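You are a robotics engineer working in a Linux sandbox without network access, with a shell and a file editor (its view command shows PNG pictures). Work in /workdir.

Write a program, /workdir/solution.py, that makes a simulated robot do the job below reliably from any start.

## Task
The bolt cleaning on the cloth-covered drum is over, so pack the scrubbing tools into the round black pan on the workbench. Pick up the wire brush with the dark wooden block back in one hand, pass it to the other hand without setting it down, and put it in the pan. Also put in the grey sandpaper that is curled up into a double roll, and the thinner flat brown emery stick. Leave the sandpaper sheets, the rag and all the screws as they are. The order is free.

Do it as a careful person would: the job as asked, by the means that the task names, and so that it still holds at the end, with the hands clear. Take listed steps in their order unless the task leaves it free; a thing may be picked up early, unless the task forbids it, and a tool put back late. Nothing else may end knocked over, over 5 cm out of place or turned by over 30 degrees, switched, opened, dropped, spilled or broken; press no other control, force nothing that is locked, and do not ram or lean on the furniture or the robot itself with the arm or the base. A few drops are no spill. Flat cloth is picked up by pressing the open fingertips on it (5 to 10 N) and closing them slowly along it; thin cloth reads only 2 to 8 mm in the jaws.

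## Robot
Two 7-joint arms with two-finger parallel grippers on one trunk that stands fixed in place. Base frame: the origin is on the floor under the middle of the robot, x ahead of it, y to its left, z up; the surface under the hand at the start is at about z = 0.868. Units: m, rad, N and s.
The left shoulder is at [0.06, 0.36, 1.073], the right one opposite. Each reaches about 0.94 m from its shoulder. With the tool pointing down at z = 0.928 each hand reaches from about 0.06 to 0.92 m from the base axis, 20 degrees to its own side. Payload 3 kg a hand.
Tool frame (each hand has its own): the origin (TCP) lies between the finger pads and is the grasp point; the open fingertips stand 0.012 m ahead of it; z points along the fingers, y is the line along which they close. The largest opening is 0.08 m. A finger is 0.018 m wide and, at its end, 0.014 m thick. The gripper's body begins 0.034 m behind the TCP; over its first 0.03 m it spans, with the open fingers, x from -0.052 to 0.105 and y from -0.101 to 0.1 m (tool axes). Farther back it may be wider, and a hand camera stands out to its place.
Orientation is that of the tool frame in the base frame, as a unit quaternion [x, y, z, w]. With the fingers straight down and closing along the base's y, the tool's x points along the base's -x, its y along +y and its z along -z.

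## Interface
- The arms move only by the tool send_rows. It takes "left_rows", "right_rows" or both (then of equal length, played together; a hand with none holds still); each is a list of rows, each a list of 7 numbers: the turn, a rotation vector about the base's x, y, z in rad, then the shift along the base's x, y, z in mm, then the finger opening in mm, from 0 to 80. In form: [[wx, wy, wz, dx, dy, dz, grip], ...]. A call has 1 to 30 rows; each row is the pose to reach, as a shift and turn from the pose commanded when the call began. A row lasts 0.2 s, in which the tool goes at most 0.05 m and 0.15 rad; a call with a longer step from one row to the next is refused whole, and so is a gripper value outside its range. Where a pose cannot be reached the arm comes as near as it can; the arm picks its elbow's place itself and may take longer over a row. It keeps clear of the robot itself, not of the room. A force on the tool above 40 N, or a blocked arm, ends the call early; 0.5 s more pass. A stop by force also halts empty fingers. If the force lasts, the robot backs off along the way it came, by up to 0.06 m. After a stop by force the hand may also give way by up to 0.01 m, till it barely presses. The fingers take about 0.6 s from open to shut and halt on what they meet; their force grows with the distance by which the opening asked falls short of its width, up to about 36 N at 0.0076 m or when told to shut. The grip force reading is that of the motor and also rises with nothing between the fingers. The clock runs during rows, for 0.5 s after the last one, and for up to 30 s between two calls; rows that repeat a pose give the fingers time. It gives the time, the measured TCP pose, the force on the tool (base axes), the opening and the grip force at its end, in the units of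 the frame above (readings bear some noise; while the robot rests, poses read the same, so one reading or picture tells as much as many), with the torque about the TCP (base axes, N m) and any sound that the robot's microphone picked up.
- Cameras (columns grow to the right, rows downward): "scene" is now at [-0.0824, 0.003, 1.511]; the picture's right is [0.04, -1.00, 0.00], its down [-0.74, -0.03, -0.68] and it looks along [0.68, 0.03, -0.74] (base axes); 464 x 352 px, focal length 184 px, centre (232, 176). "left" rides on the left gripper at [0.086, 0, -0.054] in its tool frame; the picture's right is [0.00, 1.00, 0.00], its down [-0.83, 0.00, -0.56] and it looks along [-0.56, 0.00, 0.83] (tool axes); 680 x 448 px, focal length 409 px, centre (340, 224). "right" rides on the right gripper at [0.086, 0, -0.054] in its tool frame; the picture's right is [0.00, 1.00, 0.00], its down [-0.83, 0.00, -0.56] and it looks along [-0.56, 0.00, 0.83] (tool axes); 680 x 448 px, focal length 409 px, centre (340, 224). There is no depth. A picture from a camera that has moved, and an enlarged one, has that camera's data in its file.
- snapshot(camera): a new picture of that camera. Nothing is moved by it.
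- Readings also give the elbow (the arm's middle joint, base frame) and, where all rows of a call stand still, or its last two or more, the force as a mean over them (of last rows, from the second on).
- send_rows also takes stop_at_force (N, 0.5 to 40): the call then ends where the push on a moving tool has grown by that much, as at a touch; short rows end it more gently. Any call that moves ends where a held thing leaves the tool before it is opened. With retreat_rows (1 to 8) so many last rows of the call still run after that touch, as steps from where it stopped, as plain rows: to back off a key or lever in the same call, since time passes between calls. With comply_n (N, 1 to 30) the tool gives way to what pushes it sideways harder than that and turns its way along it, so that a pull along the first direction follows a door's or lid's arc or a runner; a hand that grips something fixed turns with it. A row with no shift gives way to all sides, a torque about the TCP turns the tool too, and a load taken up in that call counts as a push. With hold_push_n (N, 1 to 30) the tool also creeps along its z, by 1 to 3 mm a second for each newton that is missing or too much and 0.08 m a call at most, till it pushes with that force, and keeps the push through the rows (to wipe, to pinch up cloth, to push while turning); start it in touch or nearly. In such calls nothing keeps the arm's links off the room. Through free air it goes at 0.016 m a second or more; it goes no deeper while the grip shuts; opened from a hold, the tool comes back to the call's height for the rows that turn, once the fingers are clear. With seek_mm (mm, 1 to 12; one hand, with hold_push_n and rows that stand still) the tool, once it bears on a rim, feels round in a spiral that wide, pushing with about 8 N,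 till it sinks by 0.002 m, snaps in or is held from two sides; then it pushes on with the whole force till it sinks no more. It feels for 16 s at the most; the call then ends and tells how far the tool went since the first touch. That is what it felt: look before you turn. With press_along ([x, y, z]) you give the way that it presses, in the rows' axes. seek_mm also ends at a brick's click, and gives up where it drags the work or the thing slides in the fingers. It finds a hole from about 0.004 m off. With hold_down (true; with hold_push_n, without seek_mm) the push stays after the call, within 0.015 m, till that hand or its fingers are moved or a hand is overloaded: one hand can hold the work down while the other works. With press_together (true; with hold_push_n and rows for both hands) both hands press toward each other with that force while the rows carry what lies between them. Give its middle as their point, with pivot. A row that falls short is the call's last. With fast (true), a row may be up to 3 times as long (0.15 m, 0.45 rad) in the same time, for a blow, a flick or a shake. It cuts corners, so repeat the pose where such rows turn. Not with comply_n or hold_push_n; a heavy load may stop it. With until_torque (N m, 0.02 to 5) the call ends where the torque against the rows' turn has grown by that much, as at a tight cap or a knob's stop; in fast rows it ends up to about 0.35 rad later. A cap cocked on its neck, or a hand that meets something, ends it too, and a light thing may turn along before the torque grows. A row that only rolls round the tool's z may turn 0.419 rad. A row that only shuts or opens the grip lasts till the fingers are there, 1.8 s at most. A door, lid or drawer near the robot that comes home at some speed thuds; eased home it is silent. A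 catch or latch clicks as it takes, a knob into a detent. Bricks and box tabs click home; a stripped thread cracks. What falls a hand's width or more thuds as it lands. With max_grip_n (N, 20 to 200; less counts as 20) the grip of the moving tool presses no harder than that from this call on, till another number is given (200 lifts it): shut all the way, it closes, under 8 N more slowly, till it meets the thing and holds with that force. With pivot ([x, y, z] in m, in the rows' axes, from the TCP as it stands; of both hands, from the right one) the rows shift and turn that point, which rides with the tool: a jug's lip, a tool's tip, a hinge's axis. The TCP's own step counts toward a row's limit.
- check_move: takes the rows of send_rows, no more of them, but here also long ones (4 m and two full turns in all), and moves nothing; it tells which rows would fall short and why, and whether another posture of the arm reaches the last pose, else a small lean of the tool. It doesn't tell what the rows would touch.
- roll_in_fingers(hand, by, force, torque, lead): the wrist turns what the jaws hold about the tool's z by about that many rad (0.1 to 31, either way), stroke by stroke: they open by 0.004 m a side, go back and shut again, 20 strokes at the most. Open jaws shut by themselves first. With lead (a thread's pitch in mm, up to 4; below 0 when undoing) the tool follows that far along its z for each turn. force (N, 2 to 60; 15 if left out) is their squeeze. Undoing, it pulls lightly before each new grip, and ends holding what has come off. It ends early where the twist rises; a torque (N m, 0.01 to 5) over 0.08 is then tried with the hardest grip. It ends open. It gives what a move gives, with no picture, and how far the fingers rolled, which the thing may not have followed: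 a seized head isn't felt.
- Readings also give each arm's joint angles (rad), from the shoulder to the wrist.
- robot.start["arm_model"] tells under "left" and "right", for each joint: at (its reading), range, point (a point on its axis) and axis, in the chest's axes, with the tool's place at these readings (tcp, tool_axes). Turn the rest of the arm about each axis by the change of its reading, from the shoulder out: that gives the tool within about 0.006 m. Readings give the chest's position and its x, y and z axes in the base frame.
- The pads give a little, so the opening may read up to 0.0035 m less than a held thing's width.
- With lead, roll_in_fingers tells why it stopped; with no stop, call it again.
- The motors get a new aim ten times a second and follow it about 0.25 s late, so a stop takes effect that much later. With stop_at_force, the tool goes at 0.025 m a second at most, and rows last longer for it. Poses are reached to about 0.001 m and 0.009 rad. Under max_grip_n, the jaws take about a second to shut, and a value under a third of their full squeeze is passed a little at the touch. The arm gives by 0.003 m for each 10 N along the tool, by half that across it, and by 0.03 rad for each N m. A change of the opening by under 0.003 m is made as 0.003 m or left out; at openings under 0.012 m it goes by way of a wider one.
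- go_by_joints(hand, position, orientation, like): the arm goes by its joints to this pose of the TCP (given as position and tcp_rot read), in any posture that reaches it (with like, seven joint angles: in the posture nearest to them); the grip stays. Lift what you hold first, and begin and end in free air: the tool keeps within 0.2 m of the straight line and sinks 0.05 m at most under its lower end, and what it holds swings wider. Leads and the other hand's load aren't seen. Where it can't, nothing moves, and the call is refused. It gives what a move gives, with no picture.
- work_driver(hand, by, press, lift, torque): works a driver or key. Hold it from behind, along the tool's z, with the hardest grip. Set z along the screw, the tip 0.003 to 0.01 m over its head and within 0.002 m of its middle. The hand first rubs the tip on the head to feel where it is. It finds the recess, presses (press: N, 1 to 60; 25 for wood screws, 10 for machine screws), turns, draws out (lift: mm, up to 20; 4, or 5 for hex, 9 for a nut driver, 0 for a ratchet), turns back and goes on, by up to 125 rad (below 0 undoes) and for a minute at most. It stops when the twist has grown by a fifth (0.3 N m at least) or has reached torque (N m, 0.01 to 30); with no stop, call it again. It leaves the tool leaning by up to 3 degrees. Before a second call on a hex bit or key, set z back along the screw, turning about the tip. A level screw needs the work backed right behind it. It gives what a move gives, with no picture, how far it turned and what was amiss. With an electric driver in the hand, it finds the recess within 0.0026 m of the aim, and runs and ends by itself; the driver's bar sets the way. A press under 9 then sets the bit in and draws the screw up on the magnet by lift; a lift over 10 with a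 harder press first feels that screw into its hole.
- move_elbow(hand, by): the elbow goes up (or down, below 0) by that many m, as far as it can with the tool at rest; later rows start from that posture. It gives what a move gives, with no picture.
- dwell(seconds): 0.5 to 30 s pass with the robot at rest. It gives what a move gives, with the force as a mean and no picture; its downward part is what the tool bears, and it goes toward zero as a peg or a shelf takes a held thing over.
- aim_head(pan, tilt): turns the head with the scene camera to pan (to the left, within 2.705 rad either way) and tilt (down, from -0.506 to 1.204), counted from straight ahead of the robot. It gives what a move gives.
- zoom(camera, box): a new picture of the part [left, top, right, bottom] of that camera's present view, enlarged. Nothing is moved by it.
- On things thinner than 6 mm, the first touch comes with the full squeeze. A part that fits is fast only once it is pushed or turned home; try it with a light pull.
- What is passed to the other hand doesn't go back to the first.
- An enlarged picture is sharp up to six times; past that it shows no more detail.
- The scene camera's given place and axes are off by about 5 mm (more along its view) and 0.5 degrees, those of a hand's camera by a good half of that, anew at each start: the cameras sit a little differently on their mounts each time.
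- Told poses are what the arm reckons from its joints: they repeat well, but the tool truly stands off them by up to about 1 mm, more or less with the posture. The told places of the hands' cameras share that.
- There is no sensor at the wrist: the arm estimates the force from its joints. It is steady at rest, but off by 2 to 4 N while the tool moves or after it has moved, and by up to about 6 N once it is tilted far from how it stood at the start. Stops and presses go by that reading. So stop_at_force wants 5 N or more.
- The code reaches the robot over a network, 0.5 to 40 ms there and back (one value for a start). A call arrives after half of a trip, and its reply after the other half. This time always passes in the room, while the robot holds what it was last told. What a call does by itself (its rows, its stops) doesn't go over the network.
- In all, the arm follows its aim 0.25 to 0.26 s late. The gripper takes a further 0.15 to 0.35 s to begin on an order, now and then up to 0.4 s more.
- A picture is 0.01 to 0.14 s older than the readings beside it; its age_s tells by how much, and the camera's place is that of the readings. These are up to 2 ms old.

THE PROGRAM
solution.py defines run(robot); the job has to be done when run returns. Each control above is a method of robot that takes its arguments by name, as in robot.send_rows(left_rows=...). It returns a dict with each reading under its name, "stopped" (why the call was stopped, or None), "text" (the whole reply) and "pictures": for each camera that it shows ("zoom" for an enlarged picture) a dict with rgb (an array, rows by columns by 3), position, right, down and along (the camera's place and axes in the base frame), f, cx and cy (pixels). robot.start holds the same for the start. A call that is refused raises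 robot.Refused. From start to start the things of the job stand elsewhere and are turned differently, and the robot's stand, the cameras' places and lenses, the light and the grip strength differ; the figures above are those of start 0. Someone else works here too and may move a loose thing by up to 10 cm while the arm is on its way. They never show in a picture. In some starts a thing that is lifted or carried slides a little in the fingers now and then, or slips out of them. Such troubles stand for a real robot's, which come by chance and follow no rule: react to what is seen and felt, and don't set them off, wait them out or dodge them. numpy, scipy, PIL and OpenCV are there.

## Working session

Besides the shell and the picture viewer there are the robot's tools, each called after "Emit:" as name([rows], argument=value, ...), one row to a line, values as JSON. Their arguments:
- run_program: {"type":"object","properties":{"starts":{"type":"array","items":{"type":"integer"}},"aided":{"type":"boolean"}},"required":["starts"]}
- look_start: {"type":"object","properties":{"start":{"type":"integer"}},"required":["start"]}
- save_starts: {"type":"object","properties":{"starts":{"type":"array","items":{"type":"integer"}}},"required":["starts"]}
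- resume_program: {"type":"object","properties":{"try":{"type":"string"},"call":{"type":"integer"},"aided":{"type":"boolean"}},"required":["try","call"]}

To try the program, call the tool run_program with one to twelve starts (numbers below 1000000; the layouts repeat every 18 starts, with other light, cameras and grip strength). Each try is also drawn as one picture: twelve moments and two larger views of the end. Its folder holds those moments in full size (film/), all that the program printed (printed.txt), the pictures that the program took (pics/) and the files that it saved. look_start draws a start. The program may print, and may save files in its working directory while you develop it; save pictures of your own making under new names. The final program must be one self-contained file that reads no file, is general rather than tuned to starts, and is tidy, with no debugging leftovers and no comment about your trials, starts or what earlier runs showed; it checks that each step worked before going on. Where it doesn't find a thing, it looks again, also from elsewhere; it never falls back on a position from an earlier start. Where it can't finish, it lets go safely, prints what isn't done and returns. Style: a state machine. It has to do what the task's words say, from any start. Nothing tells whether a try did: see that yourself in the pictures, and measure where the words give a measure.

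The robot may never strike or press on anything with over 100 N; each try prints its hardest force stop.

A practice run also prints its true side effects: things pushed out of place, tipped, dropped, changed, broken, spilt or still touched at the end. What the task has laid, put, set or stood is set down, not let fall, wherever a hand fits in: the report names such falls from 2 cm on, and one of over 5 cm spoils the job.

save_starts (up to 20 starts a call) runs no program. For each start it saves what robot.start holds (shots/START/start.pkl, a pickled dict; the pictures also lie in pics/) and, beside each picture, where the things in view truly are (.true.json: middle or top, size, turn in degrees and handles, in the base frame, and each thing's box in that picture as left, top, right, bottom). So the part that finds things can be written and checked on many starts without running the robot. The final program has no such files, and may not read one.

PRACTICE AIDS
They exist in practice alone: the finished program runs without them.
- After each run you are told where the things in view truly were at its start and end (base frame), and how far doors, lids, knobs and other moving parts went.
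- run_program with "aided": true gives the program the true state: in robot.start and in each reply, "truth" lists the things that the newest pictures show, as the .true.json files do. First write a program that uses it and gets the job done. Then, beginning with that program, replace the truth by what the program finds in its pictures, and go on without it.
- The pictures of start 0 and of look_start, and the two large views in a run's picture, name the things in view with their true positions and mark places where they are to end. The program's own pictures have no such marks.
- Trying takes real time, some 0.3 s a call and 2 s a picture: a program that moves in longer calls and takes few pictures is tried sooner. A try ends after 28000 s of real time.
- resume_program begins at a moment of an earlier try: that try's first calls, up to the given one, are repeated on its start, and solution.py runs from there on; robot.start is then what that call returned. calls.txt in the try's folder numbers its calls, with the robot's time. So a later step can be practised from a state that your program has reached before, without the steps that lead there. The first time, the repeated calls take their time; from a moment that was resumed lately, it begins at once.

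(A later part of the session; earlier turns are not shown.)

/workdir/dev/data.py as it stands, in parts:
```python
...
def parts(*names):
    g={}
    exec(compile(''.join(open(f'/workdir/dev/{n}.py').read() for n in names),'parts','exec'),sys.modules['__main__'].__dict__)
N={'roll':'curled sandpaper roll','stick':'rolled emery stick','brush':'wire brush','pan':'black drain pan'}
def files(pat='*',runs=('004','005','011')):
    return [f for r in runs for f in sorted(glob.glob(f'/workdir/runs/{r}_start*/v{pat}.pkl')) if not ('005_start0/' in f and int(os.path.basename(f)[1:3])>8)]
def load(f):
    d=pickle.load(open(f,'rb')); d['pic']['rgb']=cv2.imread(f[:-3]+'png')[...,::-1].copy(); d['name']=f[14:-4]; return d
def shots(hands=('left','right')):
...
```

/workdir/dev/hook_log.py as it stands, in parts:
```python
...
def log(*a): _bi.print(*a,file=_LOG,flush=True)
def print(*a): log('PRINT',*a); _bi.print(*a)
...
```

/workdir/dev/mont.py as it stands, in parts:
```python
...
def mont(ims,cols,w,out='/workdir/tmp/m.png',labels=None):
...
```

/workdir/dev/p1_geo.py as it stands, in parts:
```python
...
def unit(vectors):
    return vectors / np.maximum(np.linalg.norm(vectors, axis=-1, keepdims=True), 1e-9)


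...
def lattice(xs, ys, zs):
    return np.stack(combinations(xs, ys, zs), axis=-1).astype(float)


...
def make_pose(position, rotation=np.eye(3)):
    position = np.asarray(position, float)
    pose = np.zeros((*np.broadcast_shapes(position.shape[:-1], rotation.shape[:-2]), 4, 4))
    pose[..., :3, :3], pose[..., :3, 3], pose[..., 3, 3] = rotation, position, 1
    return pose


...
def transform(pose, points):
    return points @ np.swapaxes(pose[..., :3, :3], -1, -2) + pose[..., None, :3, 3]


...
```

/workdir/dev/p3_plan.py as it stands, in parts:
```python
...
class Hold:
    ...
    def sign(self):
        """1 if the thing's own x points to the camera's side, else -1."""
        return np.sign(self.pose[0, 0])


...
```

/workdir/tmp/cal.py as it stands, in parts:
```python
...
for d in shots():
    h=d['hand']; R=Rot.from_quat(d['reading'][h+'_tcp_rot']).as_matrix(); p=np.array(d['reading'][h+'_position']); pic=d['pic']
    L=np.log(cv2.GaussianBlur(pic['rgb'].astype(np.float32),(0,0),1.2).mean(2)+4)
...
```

View /workdir/tmp/m.png

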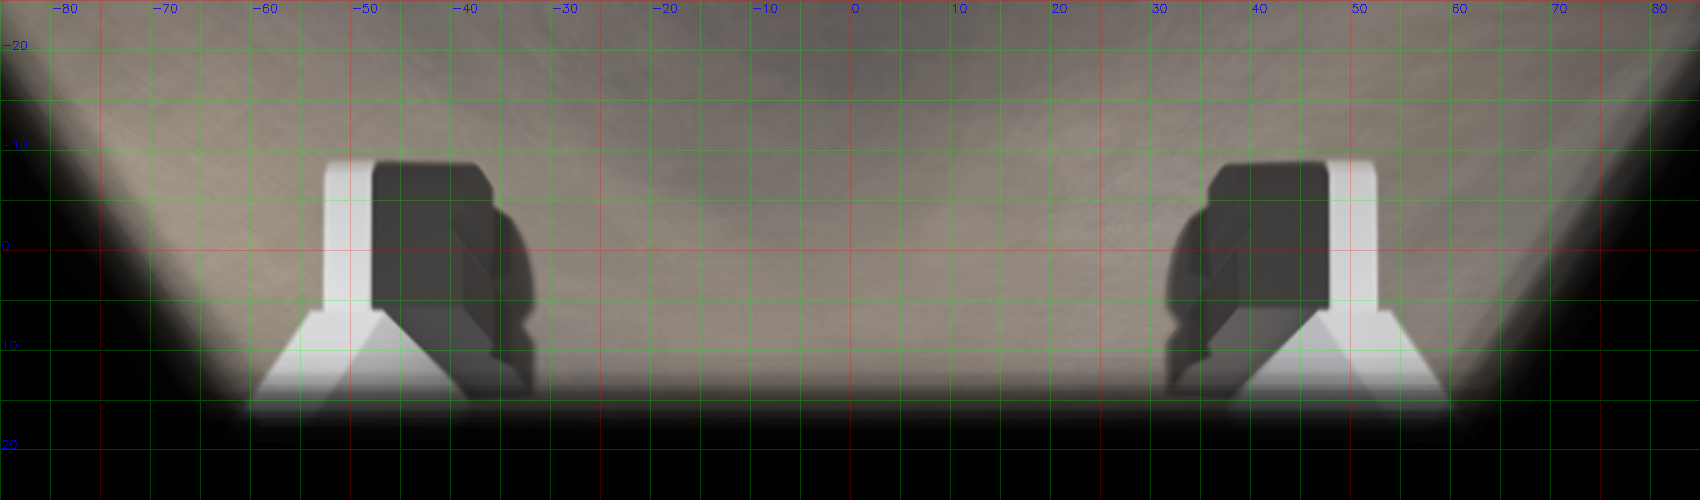

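```bash
cd /workdir && cat > dev/p2a.py <<'E'
# ---------------------------------------------------------------- pictures

PAD_FACE_X = 0.0112
OUTLINE_POINTS = 72


def mirrored(points):
    """Points of the finger at +y together with their twins on the other finger."""
    return np.vstack([points, points * [1, -1, 1]])


def grid_around(middle, steps, count=3):
    return middle + lattice(*(np.arange(-count, count + 1) * step if step else [0] for step in steps))


class View:
    """A picture and its camera. The channels of its tones are the logarithms of lightness,
    of red over green and of green over blue, and the roughness."""

    def __init__(self, picture):
        self.position = np.array(picture["position"], float)
        self.axes = np.array([picture["right"], picture["down"], picture["along"]], float)
        self.focal, self.centre = picture["f"], np.array([picture["cx"], picture["cy"]]) - 0.5
        rgb = cv2.GaussianBlur(np.asarray(picture["rgb"], np.float32), (0, 0), 1.0)
        red, green, blue = cv2.split(np.log(rgb + 4))
        light = (red + green + blue) / 3
        detail = np.abs(light - cv2.medianBlur(light, 5)) + np.abs(light - cv2.GaussianBlur(light, (0, 0), 2.0))
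        rough = cv2.medianBlur(np.minimum(detail * 1000, 255).astype(np.uint8), 13).astype(np.float32) / 1000
        self.tones = cv2.merge([light, red - green, green - blue, rough])
        self.visible = np.ones(light.shape, np.float32)

    def project(self, points):
        local = (points - self.position) @ self.axes.T
        return (self.centre + self.focal * local[..., :2] / np.maximum(local[..., 2:], 0.005)).astype(np.float32)

    def sample(self, image, points):
        """The image's values at an array of points that has two axes; 0 outside the picture."""
        return cv2.remap(image, self.project(points), None, cv2.INTER_LINEAR)

    def hide(self, solid, margin=5):
        """Leave what lies behind a convex solid out of account."""
        hull = cv2.convexHull(self.project(solid)).round().astype(np.int32)
        cv2.fillConvexPoly(self.visible, hull, 0)
        cv2.polylines(self.visible, [hull], True, 0, 2 * margin)


def mount_error(view, tool, gap):
    """How far the camera sits from its told place, in tool axes, from the dark pads' outer edges."""
    side = lattice([PAD_FACE_X], [gap / 2 + 0.0078], np.linspace(-0.0064, 0.0056, 8))
    slope = [PAD_FACE_X, gap / 2 + 0.0067, -0.0074] - np.linspace(0.0005, 0.004, 5)[:, None] * [0, 1, 1]
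    edges = mirrored(np.vstack([side, slope]))
    to_white = mirrored(unit(np.repeat([[0, 1, 0], [0, 1, -1]], [len(side), len(slope)], axis=0)))
    error, light = np.zeros(3), view.tones[..., 0].copy()
    for step in (0.0016, 0.0006, 0.0002):
        errors = grid_around(error, [step] * 3, 8)
        contrast = sum(np.sign(reach) * np.maximum(view.sample(light, transform(tool, edges + reach * to_white - errors[:, None])), 3.5)
                       for reach in (step, -step, 0.0004, -0.0004))
        error = errors[np.argmax(contrast.mean(axis=-1))]
    return error


def pad_tone(view, tool, gap):
    points = mirrored(lattice([PAD_FACE_X], gap / 2 + np.array([0.003, 0.005]), np.linspace(-0.005, 0.005, 6)))
    return np.median(view.sample(view.tones, transform(tool, points)[None])[0], axis=0)


E
cat > tmp/col5.py <<'E'
import sys; sys.path.insert(0,'dev')
from data import *; import collections,itertools
parts('p0_head','p1_geo','p2a')
def samp(v,P,need=0.6):
    uv=v.project(P); ok=(uv[:,0]>3)&(uv[:,0]<676)&(uv[:,1]>3)&(uv[:,1]<315)
    if ok.mean()<need: return None
    return v.sample(v.tones,P[ok][None])[0]
def rect(t,x0,x1,y0,y1,z):
    a=np.radians(t['yaw']); R=np.array([[np.cos(a),-np.sin(a)],[np.sin(a),np.cos(a)]])
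    g=np.stack(np.meshgrid(np.linspace(x0,x1,25),np.linspace(y0,y1,7)),-1).reshape(-1,2)@R.T+t['centre'][:2]
    return np.c_[g,np.full(len(g),z)]
out=[];cal={}
for d in itertools.chain(map(load,files()),shots()):
    T=d['truth']; h=d['hand']; gap=d['reading'][h+'_finger_gap']; key=(d['name'].split('/')[0],h)
    tool=make_pose(d['reading'][h+'_position'],Rotation.from_quat(d['reading'][h+'_tcp_rot']).as_matrix())
    v=View(d['pic']); new=key not in cal
    if new: cal[key]=[mount_error(v,tool,gap)]
    v.position+=tool[:3,:3]@cal[key][0]; pad=pad_tone(v,tool,gap)
    if new: cal[key].append(pad)
    if len(T)<4 or 'PASS' in d['name'] or d['holds']: continue
    o={}
    pan=np.array(T[N['pan']]['centre'])
    inp=lambda t:'_pan' if np.linalg.norm(np.array(t['centre'])[:2]-pan[:2])<0.09 else ''
    over=np.linalg.norm(v.position[:2]-pan[:2])<0.12
    t=T[N['stick']]
    if not inp(T[N['brush']]) and (over or not inp(t)): o['stick'+inp(t)]=samp(v,rect(t,-.045,.045,-.005,.005,t['centre'][2]+.003))
    if not inp(t): o['cloth']=samp(v,rect(t,-.05,.02,.02,.04,.869))
    t=T[N['roll']]
    if over or not inp(t): o['roll'+inp(t)]=samp(v,rect(t,-.055,.055,-.011,.011,t['centre'][2]+.004))
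    t=T[N['brush']]
    if not inp(t):
        far='_far' if v.position[2]>1.2 else ''
        o['block'+far]=samp(v,rect(t,-.07,.07,.008,.018,.917)); o['bristle'+far]=samp(v,rect(t,-.07,.02,-.018,-.004,.914))
        b=rect(t,-.07,.07,.0255,.0255,.895)
        if (v.position-b.mean(0))[:2]@[-np.sin(np.radians(t['yaw'])),np.cos(np.radians(t['yaw']))]>0.07: o['back']=samp(v,b)
    a=np.linspace(0,6.28,120); c=np.c_[np.cos(a),np.sin(a),0*a]
    o['bench']=samp(v,(pan+c*0.16+[0,0,-.033])[c[:,1]>-0.3],0.3)
    if over:
        o['wall']=samp(v,pan+c*0.098+[0,0,.015])
        if not inp(t): o['floor']=samp(v,pan+c*0.02+[0,0,-.029])
    out.append((d['name'],cal[key][1],pad,{k:x for k,x in o.items() if x is not None}))
pickle.dump(out,open('tmp/col5.pkl','wb'))
E_=np.array([c[0] for c in cal.values()])*1000; print(E_.mean(0),E_.std(0),abs(E_).max(0))
np.set_printoptions(precision=3,suppress=True,floatmode='fixed',linewidth=250)
S=collections.defaultdict(list); P=collections.defaultdict(list)
for n,first,pad,o in out:
    for k,x in o.items():
        m=np.median(x,0); S[k].append([m[0]-4.28,m[0]-first[0],m[0]-pad[0],m[0]-(pad[0]+4.28)/2,m[1]-first[1],m[2]-first[2],m[3]*10]); P[k].append((x-[(pad[0]+4.28)/2,first[1],first[2],0])*[1,1,1,10])
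for k,v in S.items():
    v=np.array(v); print(f'{k:11s}{len(v):4d}',' | '.join(n+' '+' '.join('%5.2f'%x for x in np.percentile(v[:,i],[1,50,99])) for i,n in enumerate(['Lraw','Lfirst','Lown','Lmix','RG','GB','r'])))
for k,v in P.items():
    v=np.vstack(v); print(f'{k:11s} px',' | '.join(n+' '+' '.join('%5.2f'%x for x in np.percentile(v[:,i],[2,10,50,90,98])) for i,n in enumerate(['Lmix','RG','GB','r'])))
E
time python3 tmp/col5.py
```

```text
[-0.07804878 -0.26219512  0.02195122] [2.46245091 1.58430875 3.19107079] [6.8 4.4 8.2]
stick       206 Lraw  0.01  0.30  0.55 | Lfirst  0.18  0.36  0.57 | Lown  0.14  0.36  0.50 | Lmix  0.16  0.32  0.47 | RG  0.16  0.20  0.22 | GB -0.05 -0.03 -0.02 | r  0.05  0.30  0.55
cloth       201 Lraw -0.47 -0.15  0.12 | Lfirst -0.28 -0.09  0.13 | Lown -0.32 -0.10  0.06 | Lmix -0.31 -0.13  0.03 | RG -0.09 -0.08 -0.06 | GB -0.18 -0.17 -0.15 | r  0.05  0.09  0.19
roll        119 Lraw  0.26  0.54  0.75 | Lfirst  0.40  0.60  0.81 | Lown  0.34  0.60  0.77 | Lmix  0.37  0.57  0.71 | RG  0.03  0.05  0.07 | GB -0.08 -0.07 -0.05 | r  0.13  0.49  0.82
block_far    90 Lraw -0.21  0.07  0.30 | Lfirst  0.05  0.14  0.23 | Lown  0.05  0.14  0.23 | Lmix -0.03  0.11  0.22 | RG  0.09  0.11  0.14 | GB  0.07  0.10  0.12 | r  0.20  0.29  0.43
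bristle_far  89 Lraw -0.95 -0.63 -0.03 | Lfirst -0.75 -0.59  0.03 | Lown -0.75 -0.59  0.03 | Lmix -0.82 -0.61 -0.00 | RG  0.07  0.13  0.18 | GB  0.04  0.10  0.12 | r  0.64  0.99  1.46
back         74 Lraw -0.98 -0.62 -0.33 | Lfirst -0.79 -0.55 -0.33 | Lown -0.86 -0.59 -0.41 | Lmix -0.83 -0.61 -0.45 | RG  0.12  0.15  0.18 | GB  0.10  0.14  0.18 | r  0.16  0.31  0.40
bench       148 Lraw -0.03  0.55  0.78 | Lfirst  0.12  0.62  0.80 | Lown  0.02  0.58  0.73 | Lmix  0.04  0.57  0.73 | RG  0.04  0.05  0.07 | GB  0.05  0.07  0.10 | r  0.03  0.08  0.21
roll_pan     67 Lraw  0.07  0.39  0.68 | Lfirst  0.22  0.44  0.63 | Lown  0.14  0.36  0.61 | Lmix  0.14  0.38  0.64 | RG  0.04  0.05  0.07 | GB -0.08 -0.06 -0.05 | r  0.20  0.38  0.44
wall         70 Lraw -0.77 -0.50 -0.28 | Lfirst -0.62 -0.43 -0.24 | Lown -0.68 -0.50 -0.35 | Lmix -0.68 -0.50 -0.36 | RG -0.02 -0.01  0.01 | GB -0.06 -0.05 -0.03 | r  0.06  0.10  0.23
floor        49 Lraw -0.06  0.17  0.37 | Lfirst  0.09  0.21  0.43 | Lown  0.02  0.14  0.33 | Lmix  0.04  0.15  0.31 | RG -0.03 -0.01 -0.00 | GB -0.06 -0.04 -0.02 | r  0.02  0.05  0.12
block        55 Lraw -0.21  0.04  0.29 | Lfirst -0.06  0.10  0.31 | Lown -0.15 -0.02  0.23 | Lmix -0.12  0.01  0.17 | RG  0.09  0.11  0.13 | GB  0.07  0.10  0.12 | r  0.07  0.16  0.20
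bristle      59 Lraw -0.91 -0.13  0.27 | Lfirst -0.84 -0.04  0.34 | Lown -0.54 -0.14  0.05 | Lmix -0.73 -0.11  0.13 | RG  0.10  0.14  0.17 | GB  0.07  0.11  0.15 | r  1.00  1.58  2.20
stick_pan    23 Lraw -0.01  0.17  0.35 | Lfirst  0.09  0.23  0.43 | Lown  0.04  0.16  0.32 | Lmix  0.06  0.14  0.33 | RG  0.19  0.20  0.22 | GB -0.05 -0.03 -0.02 | r  0.10  0.11  0.16
stick       px Lmix  0.03  0.17  0.31  0.41  0.47 | RG  0.09  0.12  0.20  0.22  0.24 | GB -0.07 -0.04 -0.03 -0.02 -0.01 | r  0.05  0.08  0.31  0.51  0.66
cloth       px Lmix -0.32 -0.25 -0.13 -0.02  0.20 | RG -0.11 -0.10 -0.08 -0.06  0.07 | GB -0.19 -0.18 -0.17 -0.15  0.07 | r  0.04  0.05  0.10  0.21  0.62
roll        px Lmix -0.22  0.09  0.54  0.75  0.82 | RG -0.00  0.01  0.05  0.15  0.24 | GB -0.10 -0.08 -0.06 -0.03  0.00 | r  0.07  0.16  0.51  0.87  1.07
block_far   px Lmix -0.10 -0.02  0.11  0.22  0.30 | RG  0.06  0.07  0.11  0.15  0.16 | GB  0.04  0.06  0.10  0.14  0.16 | r  0.15  0.20  0.30  0.44  0.56
bristle_far px Lmix -1.07 -0.88 -0.58 -0.19  0.28 | RG  0.03  0.09  0.13  0.17  0.21 | GB -0.00  0.05  0.10  0.13  0.16 | r  0.49  0.65  0.98  1.39  1.75
back        px Lmix -0.85 -0.77 -0.62 -0.49 -0.42 | RG  0.10  0.12  0.15  0.17  0.18 | GB  0.08  0.11  0.14  0.17  0.19 | r  0.14  0.20  0.30  0.40  0.46
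bench       px Lmix -0.13  0.19  0.56  0.73  0.80 | RG -0.02  0.03  0.05  0.07  0.08 | GB -0.04  0.05  0.07  0.09  0.11 | r  0.03  0.04  0.09  0.27  0.59
roll_pan    px Lmix -0.58 -0.14  0.38  0.61  0.71 | RG -0.00  0.01  0.05  0.15  0.26 | GB -0.09 -0.08 -0.06 -0.03 -0.00 | r  0.16  0.20  0.37  0.82  1.23
wall        px Lmix -0.84 -0.69 -0.51 -0.34 -0.21 | RG -0.03 -0.02 -0.01  0.02  0.03 | GB -0.08 -0.07 -0.05 -0.02  0.01 | r  0.04  0.06  0.11  0.23  0.47
floor       px Lmix  0.03  0.08  0.16  0.29  0.32 | RG -0.04 -0.03 -0.02 -0.00  0.01 | GB -0.06 -0.05 -0.04 -0.02 -0.01 | r  0.02  0.03  0.05  0.10  0.13
block       px Lmix -0.20 -0.12  0.02  0.14  0.23 | RG  0.05  0.07  0.11  0.15  0.16 | GB  0.04  0.05  0.10  0.14  0.17 | r  0.07  0.10  0.16  0.25  0.32
bristle     px Lmix -1.12 -0.74 -0.18  0.24  0.48 | RG  0.06  0.09  0.14  0.19  0.23 | GB  0.03  0.06  0.11  0.16  0.20 | r  0.73  0.97  1.54  2.35  2.55
stick_pan   px Lmix -0.11  0.00  0.14  0.30  0.35 | RG  0.09  0.12  0.20  0.23  0.24 | GB -0.05 -0.05 -0.03 -0.02 -0.01 | r  0.07  0.08  0.12  0.17  0.20
real	0m23.838s
user	0m23.876s
sys	0m0.901s
```

```bash
cd /workdir && cat > dev/p2b.py <<'E'
# ---------------------------------------------------------------- finding things

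@dataclass(frozen=True)
class Colour:
    """The range of a surface in each channel of a view's tones."""
    light: tuple
    red: tuple
    yellow: tuple
    rough: tuple = (0, 1)


TONE_SOFTNESS = (0.12, 0.02, 0.02, 0.012)
GREY_GRIT = Colour((0.15, 0.85), (0.025, 0.16), (-0.09, -0.035))
BROWN_GRIT = Colour((-0.10, 0.50), (0.13, 0.25), (-0.055, -0.005))
DARK_WOOD = Colour((-1.20, 0.22), (0.08, 0.19), (0.05, 0.19), (0, 0.05))
WIRE = Colour((-1.50, 0.35), (0.08, 0.21), (0.04, 0.18), (0.07, 1))
PAN_BLACK = Colour((-1.50, 0.30), (-0.03, 0.02), (-0.075, -0.01))


def likeness(view, colour):
    ...
E
cat > tmp/ev.py <<'E'
import sys; sys.path.insert(0,'dev')
from data import *; from mont import mont
from dataclasses import astuple
parts('p0_head','p1_geo','p2a','p2b')
def like(v,c):
    lo,hi=np.array(astuple(c),np.float32).T
    return np.exp(-0.5*(((v.tones-np.clip(v.tones,lo,hi))/np.float32(TONE_SOFTNESS))**2).sum(-1))
ims=[];labs=[]
for f in sys.argv[1:]:
    d=load(glob.glob('/workdir/runs/'+f+'*.pkl')[0]); h=d['hand']; d0=load(glob.glob('/workdir/runs/'+f.split('/')[0]+f'/v0[12]*{h[0]}.pkl')[0])
    for i,x in enumerate((d0,d)):
        gap=x['reading'][h+'_finger_gap']; tool=make_pose(x['reading'][h+'_position'],Rotation.from_quat(x['reading'][h+'_tcp_rot']).as_matrix())
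        v=View(x['pic'])
        if i==0: err=mount_error(v,tool,gap)
        v.position+=tool[:3,:3]@err; pad=pad_tone(v,tool,gap)
        if i==0: first=pad
    v.tones-=np.float32([(pad[0]+4.28)/2,first[1],first[2],0])
    im=sum(like(v,c)[...,None]*np.array(k) for c,k in((GREY_GRIT,(0,200,0)),(BROWN_GRIT,(0,0,255)),(DARK_WOOD,(0,130,200)),(WIRE,(200,0,200)),(PAN_BLACK,(255,60,0))))
    ims+=[d['pic']['rgb'][...,::-1].copy(),im.clip(0,255).astype(np.uint8)]; labs+=[f,'']
mont(ims,4,480,labels=labs)
E
python3 tmp/ev.py 011_start14/v01 011_start102/v02 011_start14/v08 011_start14/v12 011_start14/v14 011_start14/v16 011_start14/v17 011_start14/v18 011_start14/v19 011_start104/v01
```

```text
(no output)
```

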